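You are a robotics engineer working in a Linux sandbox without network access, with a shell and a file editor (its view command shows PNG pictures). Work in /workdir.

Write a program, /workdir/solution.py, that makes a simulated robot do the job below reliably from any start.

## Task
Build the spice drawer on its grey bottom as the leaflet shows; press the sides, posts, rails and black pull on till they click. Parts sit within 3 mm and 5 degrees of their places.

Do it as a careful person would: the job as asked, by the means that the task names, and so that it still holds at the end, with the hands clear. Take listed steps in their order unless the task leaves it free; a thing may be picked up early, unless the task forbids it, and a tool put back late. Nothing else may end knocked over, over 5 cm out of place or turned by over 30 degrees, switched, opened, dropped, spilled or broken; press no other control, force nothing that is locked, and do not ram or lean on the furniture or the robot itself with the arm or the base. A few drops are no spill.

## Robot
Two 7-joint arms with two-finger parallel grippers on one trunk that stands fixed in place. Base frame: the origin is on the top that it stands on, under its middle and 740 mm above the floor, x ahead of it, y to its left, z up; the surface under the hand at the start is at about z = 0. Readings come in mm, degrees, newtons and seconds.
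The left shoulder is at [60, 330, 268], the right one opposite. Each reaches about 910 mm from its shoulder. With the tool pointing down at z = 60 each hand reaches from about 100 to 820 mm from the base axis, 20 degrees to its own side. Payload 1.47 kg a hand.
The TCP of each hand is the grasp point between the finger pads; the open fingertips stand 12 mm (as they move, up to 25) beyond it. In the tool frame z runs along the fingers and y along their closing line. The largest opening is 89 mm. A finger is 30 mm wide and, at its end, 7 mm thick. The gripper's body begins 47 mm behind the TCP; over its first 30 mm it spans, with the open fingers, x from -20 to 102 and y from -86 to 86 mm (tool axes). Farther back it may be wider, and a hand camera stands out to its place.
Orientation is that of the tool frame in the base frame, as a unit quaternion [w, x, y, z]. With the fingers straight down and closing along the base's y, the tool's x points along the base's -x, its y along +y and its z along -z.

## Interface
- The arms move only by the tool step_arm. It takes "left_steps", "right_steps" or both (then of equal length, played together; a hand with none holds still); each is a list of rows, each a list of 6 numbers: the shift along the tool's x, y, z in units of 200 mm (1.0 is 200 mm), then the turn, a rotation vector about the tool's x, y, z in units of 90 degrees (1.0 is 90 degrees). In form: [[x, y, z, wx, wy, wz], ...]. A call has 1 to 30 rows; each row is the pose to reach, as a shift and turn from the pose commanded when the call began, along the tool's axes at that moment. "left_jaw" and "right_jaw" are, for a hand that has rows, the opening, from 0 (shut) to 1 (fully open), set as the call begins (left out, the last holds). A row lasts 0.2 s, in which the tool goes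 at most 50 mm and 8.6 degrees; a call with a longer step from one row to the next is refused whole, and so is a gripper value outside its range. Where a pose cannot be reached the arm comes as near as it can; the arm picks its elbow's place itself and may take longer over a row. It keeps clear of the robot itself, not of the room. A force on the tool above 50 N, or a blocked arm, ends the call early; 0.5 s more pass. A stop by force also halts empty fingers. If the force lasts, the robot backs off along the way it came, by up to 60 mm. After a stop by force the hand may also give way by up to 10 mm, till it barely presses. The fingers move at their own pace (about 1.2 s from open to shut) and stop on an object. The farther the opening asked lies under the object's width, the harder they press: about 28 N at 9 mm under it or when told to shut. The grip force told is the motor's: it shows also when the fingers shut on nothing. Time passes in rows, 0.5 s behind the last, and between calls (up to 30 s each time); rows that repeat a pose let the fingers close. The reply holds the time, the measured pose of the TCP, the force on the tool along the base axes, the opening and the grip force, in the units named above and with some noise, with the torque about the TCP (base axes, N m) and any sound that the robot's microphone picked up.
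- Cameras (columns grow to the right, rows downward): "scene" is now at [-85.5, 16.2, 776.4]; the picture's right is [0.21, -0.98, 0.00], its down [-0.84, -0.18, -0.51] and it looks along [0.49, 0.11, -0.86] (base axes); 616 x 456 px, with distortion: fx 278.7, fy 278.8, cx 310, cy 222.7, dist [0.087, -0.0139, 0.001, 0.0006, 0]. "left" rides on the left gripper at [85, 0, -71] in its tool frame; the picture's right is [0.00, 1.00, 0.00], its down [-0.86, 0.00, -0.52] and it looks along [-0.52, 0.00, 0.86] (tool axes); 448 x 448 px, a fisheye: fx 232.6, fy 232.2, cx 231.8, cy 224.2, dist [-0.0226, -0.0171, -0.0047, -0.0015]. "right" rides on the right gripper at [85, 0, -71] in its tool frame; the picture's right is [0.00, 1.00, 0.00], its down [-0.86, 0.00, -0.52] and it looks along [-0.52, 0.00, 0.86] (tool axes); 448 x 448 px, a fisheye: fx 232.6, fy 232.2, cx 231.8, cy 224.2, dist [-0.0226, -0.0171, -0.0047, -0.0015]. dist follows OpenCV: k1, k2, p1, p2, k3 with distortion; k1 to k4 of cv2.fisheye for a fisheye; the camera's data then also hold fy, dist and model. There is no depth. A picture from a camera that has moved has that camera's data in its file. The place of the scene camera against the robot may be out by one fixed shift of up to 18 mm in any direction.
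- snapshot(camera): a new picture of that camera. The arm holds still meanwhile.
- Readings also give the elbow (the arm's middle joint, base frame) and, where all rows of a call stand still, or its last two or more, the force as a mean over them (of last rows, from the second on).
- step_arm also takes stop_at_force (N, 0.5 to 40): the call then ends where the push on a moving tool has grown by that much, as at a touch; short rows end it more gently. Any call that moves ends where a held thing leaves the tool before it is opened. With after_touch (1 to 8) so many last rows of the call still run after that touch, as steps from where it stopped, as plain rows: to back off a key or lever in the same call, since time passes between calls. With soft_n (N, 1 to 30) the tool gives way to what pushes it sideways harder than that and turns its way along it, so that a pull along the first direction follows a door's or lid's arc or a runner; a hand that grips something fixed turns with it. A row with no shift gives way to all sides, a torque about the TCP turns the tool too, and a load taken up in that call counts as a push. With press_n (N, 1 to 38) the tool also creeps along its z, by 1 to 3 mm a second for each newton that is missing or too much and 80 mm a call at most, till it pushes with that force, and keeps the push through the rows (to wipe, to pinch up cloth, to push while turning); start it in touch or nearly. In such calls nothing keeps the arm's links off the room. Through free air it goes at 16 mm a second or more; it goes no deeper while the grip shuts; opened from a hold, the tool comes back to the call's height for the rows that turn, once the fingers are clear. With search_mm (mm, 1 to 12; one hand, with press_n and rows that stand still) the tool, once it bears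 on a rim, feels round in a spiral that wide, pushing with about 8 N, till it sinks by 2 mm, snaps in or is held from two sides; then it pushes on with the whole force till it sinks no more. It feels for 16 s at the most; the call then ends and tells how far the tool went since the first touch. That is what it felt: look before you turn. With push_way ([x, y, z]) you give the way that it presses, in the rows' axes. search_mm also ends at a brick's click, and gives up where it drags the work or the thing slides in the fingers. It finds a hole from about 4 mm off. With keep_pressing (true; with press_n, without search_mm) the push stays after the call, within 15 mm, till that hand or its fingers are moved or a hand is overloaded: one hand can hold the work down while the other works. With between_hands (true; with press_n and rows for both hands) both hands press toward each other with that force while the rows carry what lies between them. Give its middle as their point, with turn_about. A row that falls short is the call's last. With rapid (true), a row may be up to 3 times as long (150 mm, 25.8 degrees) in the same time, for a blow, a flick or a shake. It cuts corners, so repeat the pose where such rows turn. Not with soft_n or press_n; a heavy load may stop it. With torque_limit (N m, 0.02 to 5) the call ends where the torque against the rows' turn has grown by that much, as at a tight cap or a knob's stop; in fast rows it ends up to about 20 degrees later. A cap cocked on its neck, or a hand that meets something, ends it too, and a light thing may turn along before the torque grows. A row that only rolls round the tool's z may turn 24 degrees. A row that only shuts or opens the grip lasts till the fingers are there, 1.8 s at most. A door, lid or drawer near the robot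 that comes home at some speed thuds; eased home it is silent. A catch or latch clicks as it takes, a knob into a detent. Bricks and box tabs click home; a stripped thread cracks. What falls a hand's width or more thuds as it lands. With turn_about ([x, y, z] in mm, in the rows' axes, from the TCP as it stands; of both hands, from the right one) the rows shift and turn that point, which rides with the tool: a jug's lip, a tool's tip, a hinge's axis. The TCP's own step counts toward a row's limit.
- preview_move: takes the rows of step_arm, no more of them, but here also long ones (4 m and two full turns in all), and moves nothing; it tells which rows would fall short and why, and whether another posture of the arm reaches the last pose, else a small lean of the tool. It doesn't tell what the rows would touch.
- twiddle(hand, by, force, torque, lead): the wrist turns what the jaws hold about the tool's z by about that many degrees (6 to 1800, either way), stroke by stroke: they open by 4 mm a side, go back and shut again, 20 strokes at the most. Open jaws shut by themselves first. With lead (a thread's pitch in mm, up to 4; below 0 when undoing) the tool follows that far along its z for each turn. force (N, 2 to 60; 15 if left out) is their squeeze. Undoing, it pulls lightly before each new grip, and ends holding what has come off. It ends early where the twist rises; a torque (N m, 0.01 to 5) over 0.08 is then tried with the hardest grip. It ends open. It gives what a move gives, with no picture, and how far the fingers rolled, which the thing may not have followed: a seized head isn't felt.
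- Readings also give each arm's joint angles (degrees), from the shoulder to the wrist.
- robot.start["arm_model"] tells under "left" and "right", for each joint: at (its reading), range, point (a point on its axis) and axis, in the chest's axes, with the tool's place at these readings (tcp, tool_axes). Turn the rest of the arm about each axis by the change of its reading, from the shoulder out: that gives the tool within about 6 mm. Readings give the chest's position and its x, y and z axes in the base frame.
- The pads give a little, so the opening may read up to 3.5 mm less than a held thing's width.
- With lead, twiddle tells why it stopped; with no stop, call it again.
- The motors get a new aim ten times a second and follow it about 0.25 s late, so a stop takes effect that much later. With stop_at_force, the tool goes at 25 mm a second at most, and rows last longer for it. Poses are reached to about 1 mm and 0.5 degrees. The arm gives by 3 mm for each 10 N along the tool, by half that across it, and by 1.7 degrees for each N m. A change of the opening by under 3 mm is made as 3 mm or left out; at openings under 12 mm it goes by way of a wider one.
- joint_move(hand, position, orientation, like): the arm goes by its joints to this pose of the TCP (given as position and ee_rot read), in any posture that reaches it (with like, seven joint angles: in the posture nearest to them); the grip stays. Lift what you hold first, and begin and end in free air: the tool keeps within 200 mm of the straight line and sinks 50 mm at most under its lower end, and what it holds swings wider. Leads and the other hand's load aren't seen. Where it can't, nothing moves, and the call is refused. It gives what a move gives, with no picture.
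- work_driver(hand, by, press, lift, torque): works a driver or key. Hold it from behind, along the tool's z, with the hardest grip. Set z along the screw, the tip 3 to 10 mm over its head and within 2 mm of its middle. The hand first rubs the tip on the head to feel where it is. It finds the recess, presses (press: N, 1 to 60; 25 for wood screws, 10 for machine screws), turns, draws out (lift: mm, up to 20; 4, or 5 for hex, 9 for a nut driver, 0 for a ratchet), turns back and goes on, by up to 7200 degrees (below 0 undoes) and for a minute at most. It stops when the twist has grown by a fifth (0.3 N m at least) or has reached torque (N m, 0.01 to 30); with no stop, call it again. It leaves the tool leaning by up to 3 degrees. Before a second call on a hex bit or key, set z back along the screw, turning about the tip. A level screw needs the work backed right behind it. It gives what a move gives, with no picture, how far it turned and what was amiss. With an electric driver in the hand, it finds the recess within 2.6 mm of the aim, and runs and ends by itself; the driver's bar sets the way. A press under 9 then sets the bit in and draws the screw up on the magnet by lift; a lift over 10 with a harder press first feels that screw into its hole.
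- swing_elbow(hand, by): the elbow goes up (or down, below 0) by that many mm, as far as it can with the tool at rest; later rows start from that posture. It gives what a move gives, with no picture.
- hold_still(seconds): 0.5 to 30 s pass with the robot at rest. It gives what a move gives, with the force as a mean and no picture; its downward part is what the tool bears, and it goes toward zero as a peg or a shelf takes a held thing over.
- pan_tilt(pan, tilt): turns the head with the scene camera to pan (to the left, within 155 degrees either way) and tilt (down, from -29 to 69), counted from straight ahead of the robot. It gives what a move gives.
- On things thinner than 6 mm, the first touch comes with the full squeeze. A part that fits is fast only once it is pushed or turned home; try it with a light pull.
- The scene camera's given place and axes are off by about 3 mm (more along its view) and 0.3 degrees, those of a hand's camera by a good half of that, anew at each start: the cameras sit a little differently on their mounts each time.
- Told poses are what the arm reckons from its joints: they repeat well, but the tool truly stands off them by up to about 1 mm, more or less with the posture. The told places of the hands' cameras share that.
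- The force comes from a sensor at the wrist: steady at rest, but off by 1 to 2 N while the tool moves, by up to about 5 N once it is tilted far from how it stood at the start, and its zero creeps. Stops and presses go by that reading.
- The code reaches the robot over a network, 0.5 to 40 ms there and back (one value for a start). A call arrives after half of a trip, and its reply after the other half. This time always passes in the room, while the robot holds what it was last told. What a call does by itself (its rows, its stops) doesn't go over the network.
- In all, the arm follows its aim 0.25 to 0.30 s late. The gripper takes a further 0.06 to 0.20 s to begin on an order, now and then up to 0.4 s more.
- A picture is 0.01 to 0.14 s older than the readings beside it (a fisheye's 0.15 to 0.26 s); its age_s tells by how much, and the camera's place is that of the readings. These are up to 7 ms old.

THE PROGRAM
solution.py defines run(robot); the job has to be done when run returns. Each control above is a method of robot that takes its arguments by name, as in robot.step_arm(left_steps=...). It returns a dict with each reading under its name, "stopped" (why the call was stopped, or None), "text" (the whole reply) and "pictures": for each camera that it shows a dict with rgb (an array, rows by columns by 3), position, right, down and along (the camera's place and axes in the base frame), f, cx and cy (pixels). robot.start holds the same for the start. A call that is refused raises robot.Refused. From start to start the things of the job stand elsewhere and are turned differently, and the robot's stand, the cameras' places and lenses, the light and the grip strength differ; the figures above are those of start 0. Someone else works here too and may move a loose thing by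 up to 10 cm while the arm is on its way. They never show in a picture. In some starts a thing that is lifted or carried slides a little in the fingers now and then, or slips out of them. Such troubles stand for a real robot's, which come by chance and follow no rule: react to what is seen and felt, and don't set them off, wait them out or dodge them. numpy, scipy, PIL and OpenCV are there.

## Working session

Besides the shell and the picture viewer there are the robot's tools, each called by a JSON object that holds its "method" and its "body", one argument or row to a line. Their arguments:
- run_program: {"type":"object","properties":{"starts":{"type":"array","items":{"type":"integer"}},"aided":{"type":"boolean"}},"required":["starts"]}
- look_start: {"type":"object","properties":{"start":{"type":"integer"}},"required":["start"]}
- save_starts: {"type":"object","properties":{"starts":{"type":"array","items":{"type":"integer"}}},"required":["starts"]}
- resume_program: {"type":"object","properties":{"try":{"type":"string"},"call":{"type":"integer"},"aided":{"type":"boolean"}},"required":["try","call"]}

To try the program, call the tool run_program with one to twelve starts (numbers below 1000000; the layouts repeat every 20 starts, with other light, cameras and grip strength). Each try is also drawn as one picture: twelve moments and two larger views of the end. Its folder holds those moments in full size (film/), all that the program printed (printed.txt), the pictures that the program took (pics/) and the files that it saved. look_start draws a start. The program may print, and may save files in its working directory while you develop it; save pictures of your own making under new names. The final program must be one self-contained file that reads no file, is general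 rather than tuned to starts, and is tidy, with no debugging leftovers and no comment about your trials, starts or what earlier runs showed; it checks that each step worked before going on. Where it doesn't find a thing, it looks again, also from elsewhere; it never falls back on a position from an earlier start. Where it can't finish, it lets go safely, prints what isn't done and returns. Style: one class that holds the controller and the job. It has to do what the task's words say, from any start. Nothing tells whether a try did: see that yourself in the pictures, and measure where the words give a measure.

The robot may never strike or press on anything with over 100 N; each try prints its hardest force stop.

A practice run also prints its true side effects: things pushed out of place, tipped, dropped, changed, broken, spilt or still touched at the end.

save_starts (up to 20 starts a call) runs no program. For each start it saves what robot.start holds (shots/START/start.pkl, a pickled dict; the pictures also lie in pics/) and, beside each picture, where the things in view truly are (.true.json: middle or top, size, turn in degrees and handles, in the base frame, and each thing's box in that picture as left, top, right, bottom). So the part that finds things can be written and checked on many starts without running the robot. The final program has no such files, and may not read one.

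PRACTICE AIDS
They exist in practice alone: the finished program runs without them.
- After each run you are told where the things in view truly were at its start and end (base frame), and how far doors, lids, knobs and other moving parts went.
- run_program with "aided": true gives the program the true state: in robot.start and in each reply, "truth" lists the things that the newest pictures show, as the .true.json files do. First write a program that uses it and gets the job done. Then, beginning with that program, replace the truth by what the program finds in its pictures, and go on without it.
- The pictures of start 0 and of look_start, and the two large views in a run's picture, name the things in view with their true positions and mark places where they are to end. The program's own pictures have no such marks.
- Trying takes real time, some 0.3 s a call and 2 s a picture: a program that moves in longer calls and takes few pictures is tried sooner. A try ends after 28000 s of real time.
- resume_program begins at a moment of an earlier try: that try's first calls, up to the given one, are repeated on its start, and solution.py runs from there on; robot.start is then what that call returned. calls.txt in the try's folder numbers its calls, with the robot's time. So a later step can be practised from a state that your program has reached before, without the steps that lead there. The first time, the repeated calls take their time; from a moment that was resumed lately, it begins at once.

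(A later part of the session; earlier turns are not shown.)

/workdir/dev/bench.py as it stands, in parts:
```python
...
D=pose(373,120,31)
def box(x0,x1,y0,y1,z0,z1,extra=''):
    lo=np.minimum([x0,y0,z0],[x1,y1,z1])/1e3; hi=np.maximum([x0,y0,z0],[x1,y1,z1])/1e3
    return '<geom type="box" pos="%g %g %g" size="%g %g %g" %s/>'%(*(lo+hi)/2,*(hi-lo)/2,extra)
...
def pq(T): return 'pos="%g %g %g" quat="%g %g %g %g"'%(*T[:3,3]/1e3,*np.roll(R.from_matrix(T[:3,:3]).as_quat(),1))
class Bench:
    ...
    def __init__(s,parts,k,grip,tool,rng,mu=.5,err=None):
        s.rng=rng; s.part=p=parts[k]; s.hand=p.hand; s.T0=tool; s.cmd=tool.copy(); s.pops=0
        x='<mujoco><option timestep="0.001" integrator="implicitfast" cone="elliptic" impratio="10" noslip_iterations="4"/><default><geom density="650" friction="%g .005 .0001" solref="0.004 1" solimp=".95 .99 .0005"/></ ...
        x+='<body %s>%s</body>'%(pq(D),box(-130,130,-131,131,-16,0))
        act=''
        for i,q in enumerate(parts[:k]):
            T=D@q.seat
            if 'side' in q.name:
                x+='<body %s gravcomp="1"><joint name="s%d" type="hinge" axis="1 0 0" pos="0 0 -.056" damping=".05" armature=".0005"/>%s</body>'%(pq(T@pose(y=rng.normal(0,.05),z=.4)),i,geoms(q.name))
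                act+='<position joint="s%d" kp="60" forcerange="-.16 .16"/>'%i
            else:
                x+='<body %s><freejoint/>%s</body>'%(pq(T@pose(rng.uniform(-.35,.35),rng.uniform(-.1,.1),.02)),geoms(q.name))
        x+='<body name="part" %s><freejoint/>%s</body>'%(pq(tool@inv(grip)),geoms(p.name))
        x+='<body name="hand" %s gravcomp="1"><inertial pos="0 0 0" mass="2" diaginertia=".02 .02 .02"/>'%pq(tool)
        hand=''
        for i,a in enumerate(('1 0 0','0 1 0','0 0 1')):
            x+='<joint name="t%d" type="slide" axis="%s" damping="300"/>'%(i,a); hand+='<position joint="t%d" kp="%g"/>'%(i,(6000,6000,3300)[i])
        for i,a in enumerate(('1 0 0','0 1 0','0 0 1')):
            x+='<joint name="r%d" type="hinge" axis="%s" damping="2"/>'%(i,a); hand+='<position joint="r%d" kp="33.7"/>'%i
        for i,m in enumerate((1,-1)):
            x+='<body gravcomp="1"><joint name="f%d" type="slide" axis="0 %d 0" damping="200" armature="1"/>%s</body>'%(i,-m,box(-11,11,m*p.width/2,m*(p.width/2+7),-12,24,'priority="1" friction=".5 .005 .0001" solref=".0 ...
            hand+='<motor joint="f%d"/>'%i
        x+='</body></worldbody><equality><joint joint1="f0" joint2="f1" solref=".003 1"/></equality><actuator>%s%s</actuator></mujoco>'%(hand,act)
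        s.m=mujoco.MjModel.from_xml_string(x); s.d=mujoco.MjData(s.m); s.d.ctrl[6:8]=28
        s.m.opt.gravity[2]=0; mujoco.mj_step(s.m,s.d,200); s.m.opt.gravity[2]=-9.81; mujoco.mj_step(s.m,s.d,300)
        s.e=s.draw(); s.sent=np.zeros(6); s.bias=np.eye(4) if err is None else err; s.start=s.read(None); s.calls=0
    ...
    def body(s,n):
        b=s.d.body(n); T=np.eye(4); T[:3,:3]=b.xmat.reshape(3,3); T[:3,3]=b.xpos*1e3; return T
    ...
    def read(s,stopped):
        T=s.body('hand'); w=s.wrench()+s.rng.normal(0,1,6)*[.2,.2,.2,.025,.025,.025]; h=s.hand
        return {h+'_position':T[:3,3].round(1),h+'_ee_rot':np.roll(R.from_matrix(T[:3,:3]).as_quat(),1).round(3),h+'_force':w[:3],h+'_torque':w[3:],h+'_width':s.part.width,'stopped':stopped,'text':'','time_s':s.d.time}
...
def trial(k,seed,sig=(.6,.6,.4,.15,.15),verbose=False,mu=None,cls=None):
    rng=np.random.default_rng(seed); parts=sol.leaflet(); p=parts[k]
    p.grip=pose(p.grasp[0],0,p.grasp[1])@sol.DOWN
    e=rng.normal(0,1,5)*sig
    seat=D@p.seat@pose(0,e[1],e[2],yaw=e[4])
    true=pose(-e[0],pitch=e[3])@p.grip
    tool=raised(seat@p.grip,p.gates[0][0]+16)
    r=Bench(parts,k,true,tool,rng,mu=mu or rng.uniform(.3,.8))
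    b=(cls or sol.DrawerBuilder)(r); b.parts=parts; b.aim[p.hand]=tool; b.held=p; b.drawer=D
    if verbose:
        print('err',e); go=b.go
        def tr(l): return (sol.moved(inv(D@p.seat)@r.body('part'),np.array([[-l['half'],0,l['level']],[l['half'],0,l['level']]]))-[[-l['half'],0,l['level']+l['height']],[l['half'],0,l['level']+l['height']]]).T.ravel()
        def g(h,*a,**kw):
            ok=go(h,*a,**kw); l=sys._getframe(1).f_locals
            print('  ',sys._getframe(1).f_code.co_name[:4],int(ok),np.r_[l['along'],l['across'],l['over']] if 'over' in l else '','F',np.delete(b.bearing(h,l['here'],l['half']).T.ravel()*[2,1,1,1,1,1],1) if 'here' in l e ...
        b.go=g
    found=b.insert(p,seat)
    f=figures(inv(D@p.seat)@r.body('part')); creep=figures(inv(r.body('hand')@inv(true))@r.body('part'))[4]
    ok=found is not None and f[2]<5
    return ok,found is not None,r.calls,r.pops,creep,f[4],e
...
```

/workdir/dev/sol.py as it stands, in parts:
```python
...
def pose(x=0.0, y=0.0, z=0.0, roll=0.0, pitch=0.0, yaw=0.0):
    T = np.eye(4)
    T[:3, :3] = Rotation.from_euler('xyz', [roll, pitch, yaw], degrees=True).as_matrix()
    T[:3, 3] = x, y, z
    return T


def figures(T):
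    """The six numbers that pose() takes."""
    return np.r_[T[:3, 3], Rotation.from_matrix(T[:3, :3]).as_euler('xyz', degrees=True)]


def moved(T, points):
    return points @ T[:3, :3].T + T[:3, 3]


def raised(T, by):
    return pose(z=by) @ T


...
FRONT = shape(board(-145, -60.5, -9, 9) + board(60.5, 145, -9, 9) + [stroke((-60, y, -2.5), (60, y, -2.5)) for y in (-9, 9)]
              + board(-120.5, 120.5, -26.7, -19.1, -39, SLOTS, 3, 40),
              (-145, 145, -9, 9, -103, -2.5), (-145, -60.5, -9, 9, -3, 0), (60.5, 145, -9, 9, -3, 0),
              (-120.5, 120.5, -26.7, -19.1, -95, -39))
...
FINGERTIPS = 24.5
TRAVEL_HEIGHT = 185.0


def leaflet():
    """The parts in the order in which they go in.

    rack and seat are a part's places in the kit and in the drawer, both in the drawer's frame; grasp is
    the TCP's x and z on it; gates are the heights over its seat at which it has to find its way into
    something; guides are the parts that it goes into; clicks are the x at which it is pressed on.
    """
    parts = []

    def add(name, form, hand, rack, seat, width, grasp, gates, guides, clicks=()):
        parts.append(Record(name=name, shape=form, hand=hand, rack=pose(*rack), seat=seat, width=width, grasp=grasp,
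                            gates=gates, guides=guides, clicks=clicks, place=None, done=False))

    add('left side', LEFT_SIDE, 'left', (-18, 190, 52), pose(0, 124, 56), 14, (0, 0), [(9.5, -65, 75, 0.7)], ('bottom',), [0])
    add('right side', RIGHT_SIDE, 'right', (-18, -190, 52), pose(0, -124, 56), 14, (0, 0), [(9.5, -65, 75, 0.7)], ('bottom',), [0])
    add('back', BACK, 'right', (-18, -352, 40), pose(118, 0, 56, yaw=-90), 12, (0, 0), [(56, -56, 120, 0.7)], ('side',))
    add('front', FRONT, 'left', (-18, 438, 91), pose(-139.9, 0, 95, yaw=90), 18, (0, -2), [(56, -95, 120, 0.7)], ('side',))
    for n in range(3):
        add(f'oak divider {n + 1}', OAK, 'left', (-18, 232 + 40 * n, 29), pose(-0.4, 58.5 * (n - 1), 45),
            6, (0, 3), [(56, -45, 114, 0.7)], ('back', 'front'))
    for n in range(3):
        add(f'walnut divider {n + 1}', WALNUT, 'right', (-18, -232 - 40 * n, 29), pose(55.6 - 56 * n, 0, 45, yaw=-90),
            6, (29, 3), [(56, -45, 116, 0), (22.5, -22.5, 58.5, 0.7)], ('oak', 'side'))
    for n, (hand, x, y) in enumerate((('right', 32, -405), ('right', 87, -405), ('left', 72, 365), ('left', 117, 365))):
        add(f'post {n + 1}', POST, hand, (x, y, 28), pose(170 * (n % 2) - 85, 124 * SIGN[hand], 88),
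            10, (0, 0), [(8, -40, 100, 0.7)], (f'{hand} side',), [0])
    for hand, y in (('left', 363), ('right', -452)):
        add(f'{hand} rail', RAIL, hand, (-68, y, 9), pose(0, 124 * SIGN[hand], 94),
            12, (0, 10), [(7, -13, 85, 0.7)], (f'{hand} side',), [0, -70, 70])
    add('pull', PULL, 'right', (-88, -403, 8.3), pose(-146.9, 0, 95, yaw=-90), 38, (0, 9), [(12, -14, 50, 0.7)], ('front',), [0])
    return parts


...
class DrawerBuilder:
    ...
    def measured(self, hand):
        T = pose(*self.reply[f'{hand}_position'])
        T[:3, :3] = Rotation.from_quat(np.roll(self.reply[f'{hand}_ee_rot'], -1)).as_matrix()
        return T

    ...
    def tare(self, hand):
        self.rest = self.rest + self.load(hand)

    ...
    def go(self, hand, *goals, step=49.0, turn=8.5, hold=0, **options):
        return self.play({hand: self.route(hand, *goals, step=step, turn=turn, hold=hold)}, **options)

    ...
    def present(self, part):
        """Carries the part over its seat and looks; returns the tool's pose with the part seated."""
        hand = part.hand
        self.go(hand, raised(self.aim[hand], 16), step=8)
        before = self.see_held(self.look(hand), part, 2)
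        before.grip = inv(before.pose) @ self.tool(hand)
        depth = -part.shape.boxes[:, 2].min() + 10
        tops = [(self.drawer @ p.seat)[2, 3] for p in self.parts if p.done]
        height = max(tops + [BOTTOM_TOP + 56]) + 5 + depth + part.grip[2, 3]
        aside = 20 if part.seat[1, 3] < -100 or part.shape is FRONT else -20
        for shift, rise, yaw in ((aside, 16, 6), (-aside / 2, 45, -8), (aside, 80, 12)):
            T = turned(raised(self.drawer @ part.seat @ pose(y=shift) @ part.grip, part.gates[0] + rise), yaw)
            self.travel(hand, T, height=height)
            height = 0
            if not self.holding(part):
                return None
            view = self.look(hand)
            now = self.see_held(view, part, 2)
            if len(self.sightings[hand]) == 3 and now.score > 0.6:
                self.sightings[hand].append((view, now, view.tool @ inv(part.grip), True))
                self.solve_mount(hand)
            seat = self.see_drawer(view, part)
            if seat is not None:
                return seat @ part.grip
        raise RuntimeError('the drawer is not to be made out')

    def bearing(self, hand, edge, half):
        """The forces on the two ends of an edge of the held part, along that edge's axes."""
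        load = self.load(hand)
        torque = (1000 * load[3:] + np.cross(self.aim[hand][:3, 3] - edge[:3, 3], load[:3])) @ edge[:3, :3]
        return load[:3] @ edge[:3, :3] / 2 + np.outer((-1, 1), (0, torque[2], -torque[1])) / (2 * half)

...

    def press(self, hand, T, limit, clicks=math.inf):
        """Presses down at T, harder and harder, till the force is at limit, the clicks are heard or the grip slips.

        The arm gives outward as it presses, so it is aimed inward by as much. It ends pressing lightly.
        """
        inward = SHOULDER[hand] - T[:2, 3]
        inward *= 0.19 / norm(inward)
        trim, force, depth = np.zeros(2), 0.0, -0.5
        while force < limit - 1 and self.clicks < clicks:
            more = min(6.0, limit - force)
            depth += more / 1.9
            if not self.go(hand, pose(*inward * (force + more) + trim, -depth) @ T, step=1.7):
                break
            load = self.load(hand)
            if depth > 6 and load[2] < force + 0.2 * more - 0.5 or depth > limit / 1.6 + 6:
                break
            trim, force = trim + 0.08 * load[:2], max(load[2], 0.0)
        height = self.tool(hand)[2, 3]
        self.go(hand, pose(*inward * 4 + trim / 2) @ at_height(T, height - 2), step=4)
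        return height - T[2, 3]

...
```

```bash
cd /workdir && python - <<'E'
import re
p='/workdir/dev/sol.py'; s=open(p).read()
a=s.index('    def bearing(self'); b=s.index('    def press(self')
new='''    def feel(self, part, seat, gate, ends):
        """Puts the two ends of the part's leading edge at these offsets from the gate.

        Returns the forces on them, as the mm by which the arm gives there.
        """
        hand = part.hand
        _, yaw, rise = np.degrees((ends[1] - ends[0]) / (2 * gate.half))
        edge = seat @ pose(*ends.mean(0) + (0, 0, gate.height + gate.edge), pitch=-rise, yaw=yaw)
        self.go(hand, edge @ pose(z=-gate.edge) @ part.grip)
        load = self.load(hand)
        torque = (1000 * load[3:] + np.cross(self.aim[hand][:3, 3] - edge[:3, 3], load[:3])) @ edge[:3, :3]
        forces = load[:3] @ edge[:3, :3] / 2 + np.outer((-1, 1), (0, torque[2], -torque[1])) / (2 * gate.half)
        return forces * (0.4, 0.2 + gate.half / 300, 0.15 + gate.half / 200)

    def feel_through(self, part, seat, gate):
        """Works the part past a gate, one end after the other if it is long; an end that bears is rubbed about.

        Returns the seat as it was felt, or None if the way in was not found.
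        """
        ends = np.array([[0, 0, 3.0]] * 2)
        for lead, inward in gate.order:
            spots = iter(gate.rubs)
            ends[:, 0] /= 2
            ends[lead, 2], floor = -0.8, -2.4
            while True:
                give = self.feel(part, seat, gate, ends)
                _, across, up = give[lead].mean(0)
                ends[:, 0] += give[:, 0].mean()
                if up > max(0.5, abs(across)):
                    rub = next(spots, None)
                    if rub is None:
                        return None
                    floor = ends[lead[0], 2] + up - 2.2
                    give[lead, 1] = rub[1] - ends[lead, 1]
                    ends[:, 0] = np.clip(ends[0, 0] + 0.35 * inward, -2, 2) if inward else rub[0]
                    ends[lead, 2] += up - 1.1
                elif ends[lead[0], 2] > floor:
                    ends[lead, 2] = max(floor, ends[lead[0], 2] - 1.6)
                else:
                    break
                ends[:, 1] += give[:, 1]
        ends[:, 1] += give[:, 1]
        return seat @ pose(*ends.mean(0)[:2], yaw=math.degrees((ends[1, 1] - ends[0, 1]) / (2 * gate.half)))

    def insert(self, part, seat):
        """Brings the part down to just over its seat; returns the seat as it was felt, or None if it does not go."""
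        hand = part.hand
        clear = seat @ pose(y=2.5 * (part.shape is FRONT)) @ part.grip
        self.go(hand, *(raised(clear, part.gates[0].height + by) for by in (12, 4)), hold=2)
        self.tare(hand)
        for gate, below in zip(part.gates, [g.height for g in part.gates[1:]] + [0]):
            seat = self.feel_through(part, seat, gate)
            if seat is None:
                return None
            if gate.height > 13 and not self.go(hand, raised(seat @ part.grip, below + 2.5), step=5, stop_at_force=8):
                return None
        return seat

'''
s=s[:a]+new+s[b:]
s=s.replace("TRAVEL_HEIGHT = 185.0\n","""TRAVEL_HEIGHT = 185.0
ZIGZAG = [(0, y) for y in (0.8, 1.6, 0.4, -0.6, -1.4, -2.2, -1, 0, 1, 2, 2.8, 1.6, 0.4, -0.8, -2, -3, -1.5, 0, 1.5)]
SPIRAL = [(r * math.cos(a), r * math.sin(a)) for r in (0.9, 1.7, 2.5) for a in np.arange(8) * np.pi / 4]


def grooves(height, edge, half, rubs=ZIGZAG):
    return Record(height=height, edge=edge, half=half, rubs=rubs, order=[([0], 1), ([1], -1)])


def holes(height, edge, half):
    return Record(height=height, edge=edge, half=half, rubs=SPIRAL, order=[([0, 1], 0)])
""")
s=s.replace("(9.5, -65, 75, 0.7)","holes(9.5, -65, 75)").replace("(56, -56, 120, 0.7)","grooves(56, -56, 120)").replace("(56, -95, 120, 0.7)","grooves(56, -95, 120)")
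s=s.replace("(56, -45, 114, 0.7)","grooves(56, -45, 114)").replace("[(56, -45, 116, 0), (22.5, -22.5, 58.5, 0.7)]","[grooves(56, -45, 116, [(0, 0)] * 12), holes(45, -45, 58.5), grooves(22.5, -22.5, 58.5)]").replace("(8, -40, 100, 0.7)","holes(8, -40, 60)").replace("(7, -13, 85, 0.7)","holes(7, -13, 85)").replace("(12, -14, 50, 0.7)","holes(12, -14, 50)")
s=s.replace("part.gates[0] +","part.gates[0].height +")
open(p,'w').write(s)
p='/workdir/dev/bench.py'; s=open(p).read()
a=s.index("        print('err',e)"); b=s.index("    found=b.insert")
s=s[:a]+'''        print('err',e); feel=b.feel
        def tr(g): return np.delete((sol.moved(inv(D@p.seat)@r.body('part'),np.array([[-g.half,0,g.edge],[g.half,0,g.edge]]))-[[-g.half,0,g.edge+g.height],[g.half,0,g.edge+g.height]]).T.ravel(),1)
        def f(part,seat,g,ends):
            o=feel(part,seat,g,ends)
            print('  ',g.height,np.delete(ends.T.ravel(),1),'give',np.delete(o.T.ravel(),1),'true',tr(g),'creep %.2f'%figures(inv(r.body('hand')@inv(true))@r.body('part'))[4]); return o
        b.feel=f
'''+s[b:]
s=s.replace("p.gates[0][0]+16","p.gates[0].height+16").replace("rng.uniform(.3,.8)","rng.uniform(.3,.5)").replace("pose(y=rng.normal(0,.05),z=.4)","pose(y=rng.normal(0,.05),z=.01)")
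s=s.replace("""act+='<position joint="s%d" kp="60" forcerange="-.16 .16"/>'%i""","""act+='<position joint="s%d" kp="60" forcerange="-.13 .13"/>'%i""").replace(">.159",">.129")
s=s.replace("""x+='<body %s>%s</body>'%(pq(D),box(-130,130,-131,131,-16,0))""","""x+='<body %s>%s</body>'%(pq(D),box(-130,130,-116.5,116.5,-16,0))""")
s=s.replace("tool=raised(seat@p.grip,","tool=raised(seat@pose(y=2.5*(k==3))@p.grip,")
open(p,'w').write(s)
E
time python dev/bench.py 2,3,5,8 40
```

```text
back ok 38/40 false 0 calls 14.2 max 30 popped 21 creep 0.95 max 13.87 tilt max 14.04 bad [3, 36]
front ok 36/40 false 0 calls 14.5 max 31 popped 15 creep 1.59 max 14.02 tilt max 14.17 bad [6, 21, 22, 26]
oak divider 2 ok 36/40 false 0 calls 14.7 max 35 popped 0 creep 0.95 max 10.05 tilt max 10.77 bad [3, 13, 24, 35]
walnut divider 2 ok 25/40 false 5 calls 26.3 max 57 popped 33 creep 2.51 max 9.76 tilt max 10.72 bad [1, 8, 9, 13, 15, 17, 18, 19, 21, 22, 23, 26, 30, 34, 35]
real	4m18.566s
user	8m30.569s
sys	0m0.269s
```

```bash
cd /workdir && echo "cmd: along acrossA acrossB overA overB"; for s in "2 3" "3 6" "3 21" "8 1" "8 8"; do python dev/bench.py v $s | cut -c1-170; done
```

```text
cmd: along acrossA acrossB overA overB
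err [ 1.22 -1.53  0.17 -0.09 -0.07]
   56 [ 0.   0.   0.  -0.8  3. ] give [ 0.03 -0.06 -0.05  0.16 -0.1 ] true [ 0.92 -1.   -0.86  0.02  1.94] creep 0.02
   56 [ 0.03 -0.06 -0.05 -2.4   3.  ] give [ 0.26 -0.13 -0.01  2.02 -0.04] true [ 0.98 -1.03 -1.01 -0.    1.38] creep 0.22
   56 [ 0.64  0.8  -0.06 -1.48  3.  ] give [ 0.02 -0.22 -0.05  0.92  0.04] true [ 0.8  -0.86 -1.32  0.    0.9 ] creep 0.30
   56 [ 1.    1.6  -0.11 -1.66  3.  ] give [-0.09  0.02 -0.19  0.52 -0.28] true [ 1.47 -0.64 -2.38  0.01  0.64] creep 0.38
   56 [ 1.27  0.4  -0.3  -2.24  3.  ] give [ 0.07  0.54 -0.11  1.53 -0.01] true [ 1.5  -1.26 -2.6   0.02  0.32] creep 0.49
   56 [ 1.69 -0.6  -0.41 -1.81  3.  ] give [-0.06  0.29 -0.05  0.67  0.09] true [ 2.46 -2.35 -2.86  0.01  1.78] creep 0.57
   56 [ 1.97 -1.4  -0.46 -2.23  3.  ] give [ 0.1   0.39 -0.08  1.51 -0.06] true [ 2.34 -2.48 -2.57  0.02  1.09] creep 0.65
   56 [ 2.   -2.2  -0.55 -1.82  3.  ] give [ 0.01  0.34 -0.04  1.18 -0.16] true [ 2.27 -3.83 -3.22  0.01  0.88] creep 0.75
   56 [ 2.   -1.   -0.59 -1.75  3.  ] give [-0.01 -0.41 -0.09  0.75 -0.2 ] true [ 2.29 -3.76 -2.87 -0.    0.72] creep 0.84
   56 [ 2.    0.   -0.68 -2.1   3.  ] give [-0.04 -0.04 -0.17 -0.11  0.3 ] true [ 2.11 -1.92 -2.75  0.    0.02] creep 0.86
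   56 [ 1.96 -0.04 -0.85 -3.2   3.  ] give [-0.02  0.08 -0.13  0.49  0.05] true [ 2.23 -1.92 -2.75 -0.    0.26] creep 0.90
   56 [ 0.97 -0.04 -0.85 -3.2  -0.8 ] give [-0.07 -0.06 -0.11  2.16  3.42] true [ 2.15 -1.89 -2.73  0.    0.  ] creep 0.79
   56 [ 0.55 -0.1   0.8  -3.2   1.52] give [ 0.25 -0.21 -0.31  2.11  0.73] true [ 1.25 -1.48 -1.41 -0.02  0.03] creep 0.84
   56 [ 0.45 -0.31  1.6  -3.2   1.15] give [ 0.23  0.07 -0.35  1.64  1.38] true [ 1.21 -1.48 -1.13  0.    0.01] creep 0.85
   56 [ 0.33 -0.24  0.4  -3.2   1.44] give [ 0.17 -0.35 -0.18  1.25  1.33] true [ 0.99 -1.03 -0.89 -0.01  0.01] creep 0.85
   56 [ 0.16 -0.59 -0.6  -3.2   1.66] give [0.05 0.31 0.37 1.36 1.55] true [ 0.78 -1.14 -1.7   0.01  0.01] creep 0.86
   56 [-0.14 -0.28 -1.4  -3.2   2.12] give [0.15 0.26 0.09 0.97 0.43] true [-0.05 -1.34 -2.63 -0.01  0.  ] creep 0.88
   56 [ 0.01 -0.02 -1.31 -3.2   1.02] give [ 0.15 -0.17 -0.48  0.64  1.03] true [-0.1  -1.28 -2.6   0.02  0.01] creep 0.84
   56 [-0.19 -0.2  -2.2  -3.2   0.94] give [0.04 0.45 0.52 1.27 1.56] true [-0.18 -1.74 -3.66  0.03  0.03] creep 0.81
   56 [-0.5   0.25 -1.   -3.2   1.4 ] give [ 0.09 -0.12 -0.35  1.53  0.48] true [-0.15 -1.76 -3.2   0.    0.01] creep 0.88
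   56 [-0.41  0.14 -1.35 -3.2   0.3 ] give [ 0.12 -0.08 -0.09  1.98  1.66] true [-0.14 -1.77 -3.21  0.    0.01] creep 0.91
   56 [-0.64  0.06  0.   -3.2   0.86] give [ 0.12  0.18 -0.55  1.99  1.44] true [-0.11 -1.78 -3.21  0.    0.01] creep 0.94
   56 [-0.87  0.24  1.   -3.2   1.2 ] give [ 0.29 -0.59 -0.41  1.95  1.44] true [-0.43 -1.52 -0.71 -0.01 -0.01] creep 1.00
   56 [-0.93 -0.35  2.   -3.2   1.54] give [-0.07  0.11 -0.22  1.   -0.17] true [-0.26 -1.57  0.3   0.01 -0.91] creep 1.12
   56 [-1.   -0.24  1.78 -3.2   0.44] give [ 0.1  -0.08 -0.04  0.8  -0.08] true [-0.44 -1.61  0.3   0.04 -2.42] creep 1.18
(False, False, 27, 1, np.float64(13.873200419349311), np.float64(14.043511699004288), array([ 1.22, -1.53,  0.17, -0.09, -0.07]))
err [ 0.63  1.07 -1.02 -0.02  0.15]
   56 [ 0.   0.   0.  -0.8  3. ] give [0.25 0.72 0.14 2.98 0.5 ] true [-0.68  1.63  0.89  0.03  0.03] creep 0.40
   56 [0.6  0.8  0.14 1.08 3.  ] give [-0.17 -0.02 -0.05 -0.06  1.27] true [0.36 1.39 0.66 0.02 0.02] creep 0.39
   56 [ 0.43  0.78  0.09 -0.02  3.  ] give [ 0.21 -0.08 -0.29  1.76  0.83] true [ 0.05  1.45  0.94 -0.04 -0.04] creep 0.43
   56 [ 0.98  1.6  -0.2   0.64  3.  ] give [-0.28 -0.35 -0.13  1.37  1.97] true [ 0.9   2.47  1.02 -0.07 -0.06] creep 0.45
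   56 [ 1.05  0.4  -0.33  0.9   3.  ] give [-0.09  0.47 -0.48  1.69  1.91] true [ 0.86  2.09  1.04 -0.   -0.  ] creep 0.46
   56 [ 1.31 -0.6  -0.81  1.5   3.  ] give [-0.11  0.01 -0.32 -0.2   0.9 ] true [1.21 0.59 1.13 0.52 0.02] creep 0.45
   56 [ 1.21 -0.59 -1.14  0.4   3.  ] give [-0.04 -0.16 -0.08 -0.17  0.74] true [ 1.16  0.09  0.89 -0.64  0.05] creep 0.43
   56 [ 0.58 -0.59 -1.14  0.4  -0.8 ] give [-0.41 -0.01  0.09 -0.19  4.02] true [ 2.22 -0.3   0.56 -2.32  0.06] creep -0.29
   56 [-0.17 -0.59  0.8   0.4   2.12] give [ 0.03  0.07  0.02 -0.09  0.47] true [ 0.28 -0.14  1.97 -2.36  0.06] creep -0.32
   56 [-0.14 -0.52  0.82  0.4   1.02] give [-0.07  0.05 -0.18 -0.24  0.41] true [ 0.27 -0.23  2.05 -2.41  0.06] creep -0.34
(False, False, 12, 1, np.float64(-13.327739357955693), np.float64(-14.165412005024217), array([ 0.63,  1.07, -1.02, -0.02,  0.15]))
err [ 0.22  0.91 -0.71  0.25 -0.01]
   56 [ 0.   0.   0.  -0.8  3. ] give [ 0.45  0.68 -0.14  3.68 -0.06] true [-0.32  2.12  1.42  0.08  0.85] creep 0.51
   56 [ 0.8   0.8  -0.14  1.78  3.  ] give [ 0.04 -0.08 -0.18  0.25 -0.01] true [1.11 0.87 0.15 0.02 0.69] creep 0.54
   56 [ 0.84  0.72 -0.32  0.68  3.  ] give [ 0.11  0.2  -0.21  0.74  0.13] true [ 1.05  0.87  0.46 -0.01  0.21] creep 0.56
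   56 [ 1.3   1.6  -0.52  0.31  3.  ] give [ 0.02 -0.22 -0.07  0.69 -0.06] true [ 1.02  1.88  0.52 -0.03  0.02] creep 0.60
   56 [ 1.67  0.4  -0.6  -0.1   3.  ] give [-0.04  0.47 -0.    1.05  0.12] true [1.06 1.71 0.37 0.04 0.22] creep 0.64
   56 [ 1.98 -0.6  -0.6  -0.15  3.  ] give [-0.02  0.35 -0.16  1.33  0.3 ] true [1.02 0.83 0.38 0.04 0.06] creep 0.70
   56 [ 2.   -1.4  -0.76  0.07  3.  ] give [ 0.02  0.07 -0.28 -0.04  0.09] true [ 2.02 -0.08  0.83 -0.82  0.34] creep 0.72
   56 [ 2.02 -1.33 -1.05 -1.03  3.  ] give [-0.06  0.27  0.1   0.44  0.94] true [ 2.31 -0.39  0.47 -2.11  0.1 ] creep 0.70
   56 [ 0.98 -1.33 -1.05 -1.03 -0.8 ] give [-0.52  0.32  0.28 -0.07  4.  ] true [ 2.38 -0.39  0.47 -3.43  0.11] creep 0.01
   56 [ 0.12 -1.01  0.8  -1.03  2.1 ] give [-0.02  0.05 -0.2  -0.12 -0.16] true [ 0.82  0.02  1.7  -3.25  0.35] creep -0.00
   56 [ 0.1  -0.96  0.6  -1.03  1.  ] give [ 0.1   0.06 -0.16  0.02  0.49] true [ 0.3  -0.4   1.66 -3.49  0.01] creep -0.04
(False, False, 13, 1, np.float64(-12.503508855238433), np.float64(-13.684853458013606), array([ 0.22,  0.91, -0.71,  0.25, -0.01]))
err [ 0.21  0.49  0.13 -0.2   0.14]
   56 [ 0.   0.   0.  -0.8  3. ] give [-0.04  0.02 -0.09 -0.07  0.21] true [-0.17 -0.35  1.19 -0.21  1.88] creep -0.11
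   56 [-0.04  0.02 -0.09 -2.4   3.  ] give [ 0.01 -0.03 -0.09 -0.02  0.35] true [ 0.41 -0.35  1.19 -2.83  2.87] creep -0.14
   56 [-0.01  0.02 -0.09 -2.4  -0.8 ] give [-0.01 -0.05 -0.13  0.15  0.01] true [-0.41 -0.35  1.19 -2.93 -0.88] creep -0.17
   56 [-0.02 -0.04 -0.23 -2.4  -2.4 ] give [ 0.02 -0.08 -0.13  0.13  0.  ] true [ 0.04 -0.35  1.19 -3.02 -2.44] creep -0.21
   45 [ 0.   0.   0.  -0.8 -0.8] give [ 0.05 -0.02 -0.1   0.24 -0.07] true [ 0.07  0.32  0.56 -1.15 -0.71] creep -0.28
   45 [ 0.05 -0.02 -0.1  -2.4  -2.4 ] give [-0.   -0.1  -0.19  0.12 -0.16] true [ 0.09  0.32  0.56 -2.98 -2.47] creep -0.31
   22.5 [ 0.   0.   0.  -0.8  3. ] give [-0.19 -0.04 -0.26  0.51  0.1 ] true [-0.1  -0.02  0.47 -0.03  3.42] creep -0.19
   22.5 [ 0.16  0.8  -0.26 -1.39  3.  ] give [-0.1  -0.25 -0.14  0.89  0.24] true [-0.01  0.57  0.03 -0.07  2.84] creep 0.24
   22.5 [ 0.41  1.6  -0.4  -1.6   3.  ] give [-0.12 -0.68  0.11  0.56  0.2 ] true [ 0.03  0.98 -0.19 -0.06  2.53] creep 0.49
   22.5 [ 0.29  0.92 -0.29 -2.7   3.  ] give [-0.23  0.09 -0.27  0.67  0.4 ] true [ 0.01  0.94  0.01 -0.06  2.84] creep 0.90
   22.5 [ 0.42  0.4  -0.55 -3.13  3.  ] give [-0.33  0.28 -0.46  0.2   0.26] true [-0.01  0.87  0.01 -0.02  3.04] creep 1.14
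   22.5 [ 0.08  0.68 -1.01 -4.23  3.  ] give [ 0.17 -0.24 -0.03  1.21 -0.  ] true [-0.06  0.74 -1.   -0.09  2.82] creep 1.56
   22.5 [ 0.6  -0.6  -1.05 -4.13  3.  ] give [-0.29  0.37 -0.25  0.64  0.21] true [ 0.06  0.14 -0.61 -0.06  2.5 ] creep 1.85
   22.5 [ 0.66 -1.4  -1.3  -4.59  3.  ] give [-0.42  0.22  0.14  0.38  0.53] true [ 0.07 -1.08 -1.02 -0.05  2.51] creep 2.03
   22.5 [ 0.24 -1.18 -1.16 -5.69  3.  ] give [-0.59  0.3  -0.08  0.8   1.  ] true [ 0.09 -1.08 -1.03 -0.07  2.55] creep 2.38
   22.5 [ 0.   -2.2  -1.24 -5.99  3.  ] give [-0.76  0.25 -0.02  0.79  0.84] true [ 0.11 -1.2  -1.01 -0.06  2.47] creep 2.63
   22.5 [-0.41 -1.   -1.26 -6.3   3.  ] give [ 0.1  -0.4   0.15  1.47  0.17] true [ 0.13 -1.1  -1.22 -0.13  1.81] creep 3.21
   22.5 [ 0.04  0.   -1.11 -5.93  3.  ] give [-0.3  -0.33  0.03  0.81  0.46] true [ 0.31 -0.06 -1.17 -0.11  0.97] creep 3.57
   22.5 [ 0.09  1.   -1.09 -6.21  3.  ] give [-0.48 -0.41  0.37  0.63  0.22] true [ 0.34  0.76 -1.23 -0.09  0.9 ] creep 3.85
   22.5 [-0.04  2.   -0.71 -6.68  3.  ] give [-0.27 -0.84 -0.29  0.1   0.58] true [ 0.37  1.09 -0.99 -0.08  0.63] creep 3.87
   22.5 [-0.31  1.16 -1.   -7.78  3.  ] give [ 0.18 -0.53 -0.17  0.78 -0.09] true [ 0.21  1.08 -0.74 -0.12  0.95] creep 4.12
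   22.5 [ 0.22  2.8  -1.17 -8.1   3.  ] give [ 0.12 -1.59 -0.07  0.84  0.08] true [ 0.2   1.11 -1.38 -0.11  0.86] creep 4.32
   22.5 [ 0.34  1.21 -1.24 -9.2   3.  ] give [ 0.16 -0.37 -0.16  0.45 -0.02] true [-0.26  1.06 -1.43 -2.04  0.03] creep 4.64
   22.5 [ 0.25  1.21 -1.24 -9.2  -0.8 ] give [-0.21 -0.24 -0.36  0.29  4.11] true [-0.14  1.07 -1.42 -1.01 -0.28] creep 3.87
   22.5 [-0.3   0.97  0.8  -9.2   2.21] give [ 0.45 -0.01 -0.47  0.32 -0.26] true [-0.33  1.12  0.55 -2.76 -0.31] creep 4.10
   22.5 [ 0.15  0.96  0.33 -9.2   1.11] give [ 0.01 -0.17 -0.17  0.05 -0.  ] true [-0.17  1.1   0.34 -2.94 -1.58] creep 4.11
(np.False_, True, 30, 2, np.float64(3.734690095549427), np.float64(3.4298733624859947), array([ 0.21,  0.49,  0.13, -0.2 ,  0.14]))
err [-1.04 -0.8  -0.54 -0.05 -0.35]
   56 [ 0.   0.   0.  -0.8  3. ] give [ 0.2   0.08 -0.15  1.25 -0.04] true [-2.07 -0.14 -1.64 -0.01  1.65] creep 0.16
   56 [ 0.55  0.   -0.15 -0.65  3.  ] give [ 0.06 -0.04 -0.05  0.42 -0.27] true [-1.58 -0.14 -1.65  0.    1.29] creep 0.41
   56 [ 0.61 -0.04 -0.2  -1.75  3.  ] give [ 0.07  0.06 -0.15  0.44  0.01] true [-0.69 -0.4  -1.32  0.    1.37] creep 0.62
   56 [ 0.34 -0.04 -0.2  -1.75 -0.8 ] give [ 0.2  -0.04  0.02  0.62 -0.06] true [-1.44 -0.45 -1.1   0.   -2.94] creep 0.75
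   56 [ 0.54 -0.08 -0.18 -1.75 -2.4 ] give [ 0.13 -0.1  -0.09  0.17 -0.36] true [-0.86 -0.93 -1.78  0.02 -4.33] creep 0.81
   45 [ 0.   0.   0.  -0.8 -0.8] give [ 0.4  -0.39  0.12  2.04  2.42] true [-1.66 -1.08 -1.48  7.42  0.13] creep 3.30
   45 [0.9  0.   0.   0.33 0.33] give [-0.13 -0.32 -0.48  0.85  2.32] true [-1.11 -0.37 -1.01  7.42  0.13] creep 3.44
   45 [0.64 0.64 0.64 0.82 0.82] give [-0.01 -0.45 -0.55  0.89  2.03] true [-1.08 -0.34 -1.01  7.42  0.13] creep 3.49
   45 [0.   0.9  0.9  1.18 1.18] give [ 0.14 -0.44  0.1   0.9  -0.36] true [-1.68  0.6   0.2   7.02 -1.14] creep 3.70
   45 [0.14 0.46 1.   0.08 0.08] give [ 0.27  0.04 -0.03  1.   -0.39] true [-1.77  0.66  0.35  6.65 -2.27] creep 4.02
   22.5 [ 0.   0.   0.  -0.8  3. ] give [-0.17  0.07 -0.05  2.9   3.79] true [ 0.23  0.02 -0.37 22.74  0.99] creep 11.94
   22.5 [ 0.18  0.8  -0.05  1.    3.  ] give [-0.46 -0.63  0.58  1.41  5.09] true [ 0.35 -0.02 -0.39 22.73  0.91] creep 11.61
   22.5 [0.07 1.6  0.53 1.31 3.  ] give [-0.43 -0.65 -0.3   1.49  4.82] true [ 0.34  0.62 -0.24 22.74  0.92] creep 11.48
   22.5 [-0.01  0.4   0.23  1.7   3.  ] give [-0.29  0.03 -0.07  1.4   4.78] true [ 0.31  0.47 -0.3  22.74  0.93] creep 11.29
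   22.5 [ 0.05 -0.6   0.16  2.    3.  ] give [-0.3   0.74 -0.7   1.7   4.67] true [ 0.29  0.38 -0.29 22.75  0.94] creep 11.17
   22.5 [ 0.1  -1.4  -0.54  2.6   3.  ] give [-0.28  0.48  0.78  1.44  4.6 ] true [ 0.28 -0.55 -0.47 22.75  0.94] creep 10.95
   22.5 [ 0.17 -2.2   0.24  2.94  3.  ] give [-0.62  0.87  0.03  1.33  4.88] true [ 0.39 -1.26 -0.47 22.75  0.94] creep 10.64
   22.5 [-0.1  -1.    0.27  3.17  3.  ] give [-0.56 -0.06 -0.4   1.49  3.85] true [ 0.45 -1.12 -0.38 22.73  0.96] creep 10.62
   22.5 [-0.31  0.   -0.13  3.56  3.  ] give [-0.49 -0.54  0.29  1.42  4.37] true [ 0.47 -0.78 -0.37 22.73  0.94] creep 10.42
   22.5 [-0.46  1.    0.15  3.88  3.  ] give [ 0.29 -0.78  1.15  1.85  3.89] true [ 0.24 -0.81 -0.47 22.76  0.98] creep 10.26
   22.5 [0.18 2.   1.3  4.63 3.  ] give [ 0.19 -0.83 -0.41  1.4   4.4 ] true [ 0.11  0.78 -0.15 22.79  1.  ] creep 10.01
   22.5 [0.71 2.8  0.9  4.93 3.  ] give [-0.65 -1.02 -0.1   1.23  4.33] true [ 0.29  1.24 -0.16 22.77  0.98] creep 9.70
   22.5 [0.41 1.6  0.79 5.06 3.  ] give [-0.54 -0.52 -0.67  1.37  4.3 ] true [ 0.3   1.25 -0.15 22.76  0.98] creep 9.64
   22.5 [0.22 0.4  0.13 5.33 3.  ] give [-0.52  0.14  0.59  0.88  3.91] true [ 0.31  0.51 -0.35 22.77  1.  ] creep 9.50
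   22.5 [ 0.05 -0.8   0.72  5.11  3.  ] give [ 0.06  0.67 -0.37  1.07  3.05] true [ 0.1  -0.5  -0.35 22.81  1.07] creep 9.44
   22.5 [ 0.46 -2.    0.35  5.08  3.  ] give [ 0.03  0.84 -1.03  1.54  2.64] true [ 0.11 -0.56 -0.22 22.81  1.1 ] creep 9.47
   22.5 [ 0.83 -3.   -0.68  5.52  3.  ] give [-0.54  1.1   0.7   0.92  2.93] true [ 0.4  -1.68 -0.46 22.78  1.02] creep 9.38
   22.5 [ 0.3  -1.9   0.02  4.42  3.  ] give [ 0.12  0.33 -0.07  1.95  2.15] true [ 0.36 -1.56 -0.39 22.76  1.09] creep 9.63
   22.5 [ 0.76 -1.5  -0.05  5.27  3.  ] give [-0.48  0.05  0.21  0.85  3.36] true [ 0.47 -1.56 -0.39 22.75  0.99] creep 9.50
   22.5 [0.63 0.   0.16 5.02 3.  ] give [-0.41 -0.76  0.18  1.42  4.57] true [ 0.52 -1.1  -0.29 22.72  0.95] creep 9.46
   22.5 [0.57 1.5  0.34 5.34 3.  ] give [-0.61 -0.78  0.2   1.4   4.42] true [ 0.8   0.4  -0.11 22.67  0.9 ] creep 9.33
(False, False, 34, 22, np.float64(9.330712893752413), np.float64(10.724742375152728), array([-1.04, -0.8 , -0.54, -0.05, -0.35]))
```

```bash
cd /workdir && python - <<'E'
import re
p='/workdir/dev/sol.py'; s=open(p).read()
a=s.index('    def feel(self'); b=s.index('    def insert(self')
new='''    def feel(self, part, seat, gate, ends):
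        """Puts the two ends of the part's leading edge at these offsets from the gate; returns the forces on them."""
        hand = part.hand
        _, yaw, rise = np.degrees((ends[1] - ends[0]) / (2 * gate.half))
        edge = seat @ pose(*ends.mean(0) + (0, 0, gate.height + gate.edge), pitch=-rise, yaw=yaw)
        self.go(hand, edge @ pose(z=-gate.edge) @ part.grip)
        load = self.load(hand)
        torque = (1000 * load[3:] + np.cross(self.aim[hand][:3, 3] - edge[:3, 3], load[:3])) @ edge[:3, :3]
        return load[:3] @ edge[:3, :3] / 2 + np.outer((-1, 1), (0, torque[2], -torque[1])) / (2 * gate.half)

    def note_bearing(self, part, seat, gate, x):
        """The part bears on the gate's rim at x. If it seems to be elsewhere, it has turned or slid in the pads."""
        point = moved(inv(seat) @ self.measured(part.hand) @ inv(part.grip), np.array([x, 0, gate.edge]))
        lever = x - part.grip[0, 3]
        share = (gate.height + gate.edge - point[2]) / (lever ** 2 + 50 ** 2)
        part.grip = part.grip @ pose(z=12) @ pose(z=share * 50 ** 2, pitch=-math.degrees(share * lever)) @ pose(z=-12)

    def feel_through(self, part, seat, gate):
        """Works the part past a gate, one end after the other if it is long; an end that bears is rubbed about.

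        Returns the seat as it was felt, or None if the way in was not found.
        """
        ends = np.array([[0, 0, 6.0]] * 2)
        give = np.array([0.4, 0.2 + gate.half / 300, 0.15 + gate.half / 200])
        for lead, inward in gate.order:
            middle, rubs = ends[:, 1].mean(), iter(gate.rubs)
            ends[:, 0] /= 2
            ends[lead, 1:] = middle, -1.5
            while True:
                forces = self.feel(part, seat, gate, ends)
                _, across, up = forces[lead].sum(0)
                ease = (forces - forces.clip(-0.2, 0.2)) * give
                ends[:, :2] += np.c_[[ease[:, 0].mean()] * 2, ease[:, 1]]
                if up > max(0.75 / give[2], abs(across)):
                    along, aside = next(rubs, (None, None))
                    if along is None:
                        return None
                    if gate.height > 13:
                        self.note_bearing(part, seat, gate, np.clip(forces[lead, 2] @ np.array([-1, 1])[lead] / up, -1, 1) * gate.half)
                    ends[:, 0] = np.clip(ends[0, 0] + 0.35 * inward, -1.8, 1.8) if gate.rubs is not SPIRAL else along
                    ends[lead, 1:] = middle + aside, -1.5
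                elif ends[lead[0], 2] > -3:
                    ends[lead, 2] = -3.2
                else:
                    break
        return seat @ pose(*ends.mean(0)[:2], yaw=math.degrees((ends[1, 1] - ends[0, 1]) / (2 * gate.half)))

'''
s=s[:a]+new+s[b:]
s=s.replace("grooves(22.5, -22.5, 58.5)]","Record(height=22.5, edge=-22.5, half=58.5, rubs=ZIGZAG, order=[([0, 1], 0)])]")
s=s.replace("12, (0, 0), [gr","12, (0, -10), [gr").replace("18, (0, -2)","18, (0, -10)").replace("6, (0, 3)","6, (0, -8)").replace("6, (29, 3)","6, (29, -8)")
open(p,'w').write(s)
p='/workdir/dev/bench.py'; s=open(p).read()
s=s.replace("box(-11,11,m*p.width/2,m*(p.width/2+7),-12,24,","box(-12,12,m*p.width/2,m*(p.width/2+7),-4,24,")
s=s.replace("""[4]); return o""","""[4],'model %.2f'%figures(p.grip@inv(g0))[4]); return o""").replace("feel=b.feel","feel=b.feel; g0=p.grip.copy()")
open(p,'w').write(s)
E
python dev/bench.py v 2 3 | cut -c1-170;  time python dev/bench.py 2,3,5,8 30
```

```text
err [ 1.22 -1.53  0.17 -0.09 -0.07]
   56 [ 0.   0.   0.  -1.5  6. ] give [ 0.28 -0.09 -0.08  1.22 -0.14] true [ 0.93 -1.   -0.89  0.02  4.9 ] creep 0.02 model 0.00
   56 [ 0.38  0.8   0.   -1.5   6.  ] give [ 0.45 -0.66 -0.02  2.08 -0.04] true [ 0.94 -0.98 -1.23  0.01  5.04] creep 0.05 model -0.12
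   56 [ 0.83  1.6   0.   -1.5   6.  ] give [-0.15 -0.48 -0.09  0.02  0.04] true [ 1.92  0.3  -0.82 -1.04  5.27] creep 0.06 model -0.15
   56 [ 0.83  1.43  0.   -3.2   6.  ] give [-0.07  0.41 -0.31 -0.26 -0.38] true [ 2.32 -0.29 -2.4  -2.93  5.31] creep 0.06 model -0.15
   56 [ 0.42  1.56  0.75 -3.2  -1.5 ] give [-0.68  1.17 -0.26  0.46  3.73] true [ 1.83 -0.29 -2.12 -3.68  0.06] creep -0.08 model -0.15
   56 [-0.12  2.14  1.55 -3.2  -1.5 ] give [ 0.02  0.07 -0.6  -0.33  1.56] true [ 1.53  0.3  -1.33 -3.46  0.06] creep -0.11 model -0.01
   56 [-0.47  2.14  2.35 -3.2  -1.5 ] give [-0.14  0.04 -0.99 -0.    2.14] true [ 1.49 -0.05 -1.13 -4.19  0.07] creep -0.15 model 0.02
   56 [-0.82  2.14  1.15 -3.2  -1.5 ] give [ 0.24 -0.07 -0.01 -0.04  1.7 ] true [ 0.98  0.11 -1.05 -4.36  0.06] creep -0.19 model 0.05
   56 [-1.16  2.14  0.15 -3.2  -1.5 ] give [-0.14 -0.05  0.65 -0.29  1.87] true [ 0.84 -0.29 -1.65 -4.17  0.05] creep -0.28 model 0.12
   56 [-1.51  2.14 -0.65 -3.2  -1.5 ] give [ 0.45 -1.05 -0.43  0.01  2.69] true [ 0.23  0.29 -1.64 -3.73  0.02] creep -0.47 model 0.19
   56 [-1.76  1.63 -1.45 -3.2  -1.5 ] give [-0.03  0.26  0.89  0.05  2.94] true [ 0.06 -0.28 -2.02 -3.56  0.04] creep -0.64 model 0.38
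   56 [-1.8   1.66 -0.25 -3.2  -1.5 ] give [-0.56 -0.13 -0.36 -0.2   1.98] true [ 0.05  0.29 -2.01 -4.05  0.04] creep -0.69 model 0.48
   56 [-1.8   1.66  0.75 -3.2  -1.5 ] give [-0.39  0.17 -0.41  0.07  2.09] true [-0.01  0.24 -2.01 -3.9   0.04] creep -0.73 model 0.53
   56 [-1.8   1.66  1.75 -3.2  -1.5 ] give [ 0.02 -0.56 -0.85  0.32  2.48] true [-0.01  0.29 -0.64 -3.62  0.02] creep -0.87 model 0.63
   56 [-1.8   1.45  2.75 -3.2  -1.5 ] give [ 0.5  -0.61 -0.95 -0.21  0.3 ] true [-0.43  0.29  0.3  -3.32 -1.59] creep -0.92 model 0.73
   56 [-1.68  1.2   2.3  -3.2  -3.2 ] give [ 0.99 -0.47 -0.91  0.78  0.54] true [-0.73  0.29  0.29 -3.31 -3.47] creep -0.93 model 0.73
(np.True_, True, 18, 2, np.float64(-0.9235465082888911), np.float64(-0.27003063117452464), array([ 1.22, -1.53,  0.17, -0.09, -0.07]))
back ok 28/30 false 0 calls 14.5 max 40 popped 18 creep 0.41 max 2.00 tilt max 1.55 bad [13, 26]
front ok 21/30 false 0 calls 20.3 max 35 popped 19 creep 1.80 max 6.32 tilt max 2.11 bad [3, 8, 13, 17, 21, 22, 24, 26, 27]
oak divider 2 ok 25/30 false 0 calls 17.6 max 38 popped 0 creep 1.06 max 6.01 tilt max 1.99 bad [3, 13, 17, 24, 27]
walnut divider 2 ok 30/30 false 0 calls 18.7 max 37 popped 7 creep 0.25 max 2.33 tilt max 0.46 bad []
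real	3m6.405s
user	5m46.040s
sys	0m0.287s
```

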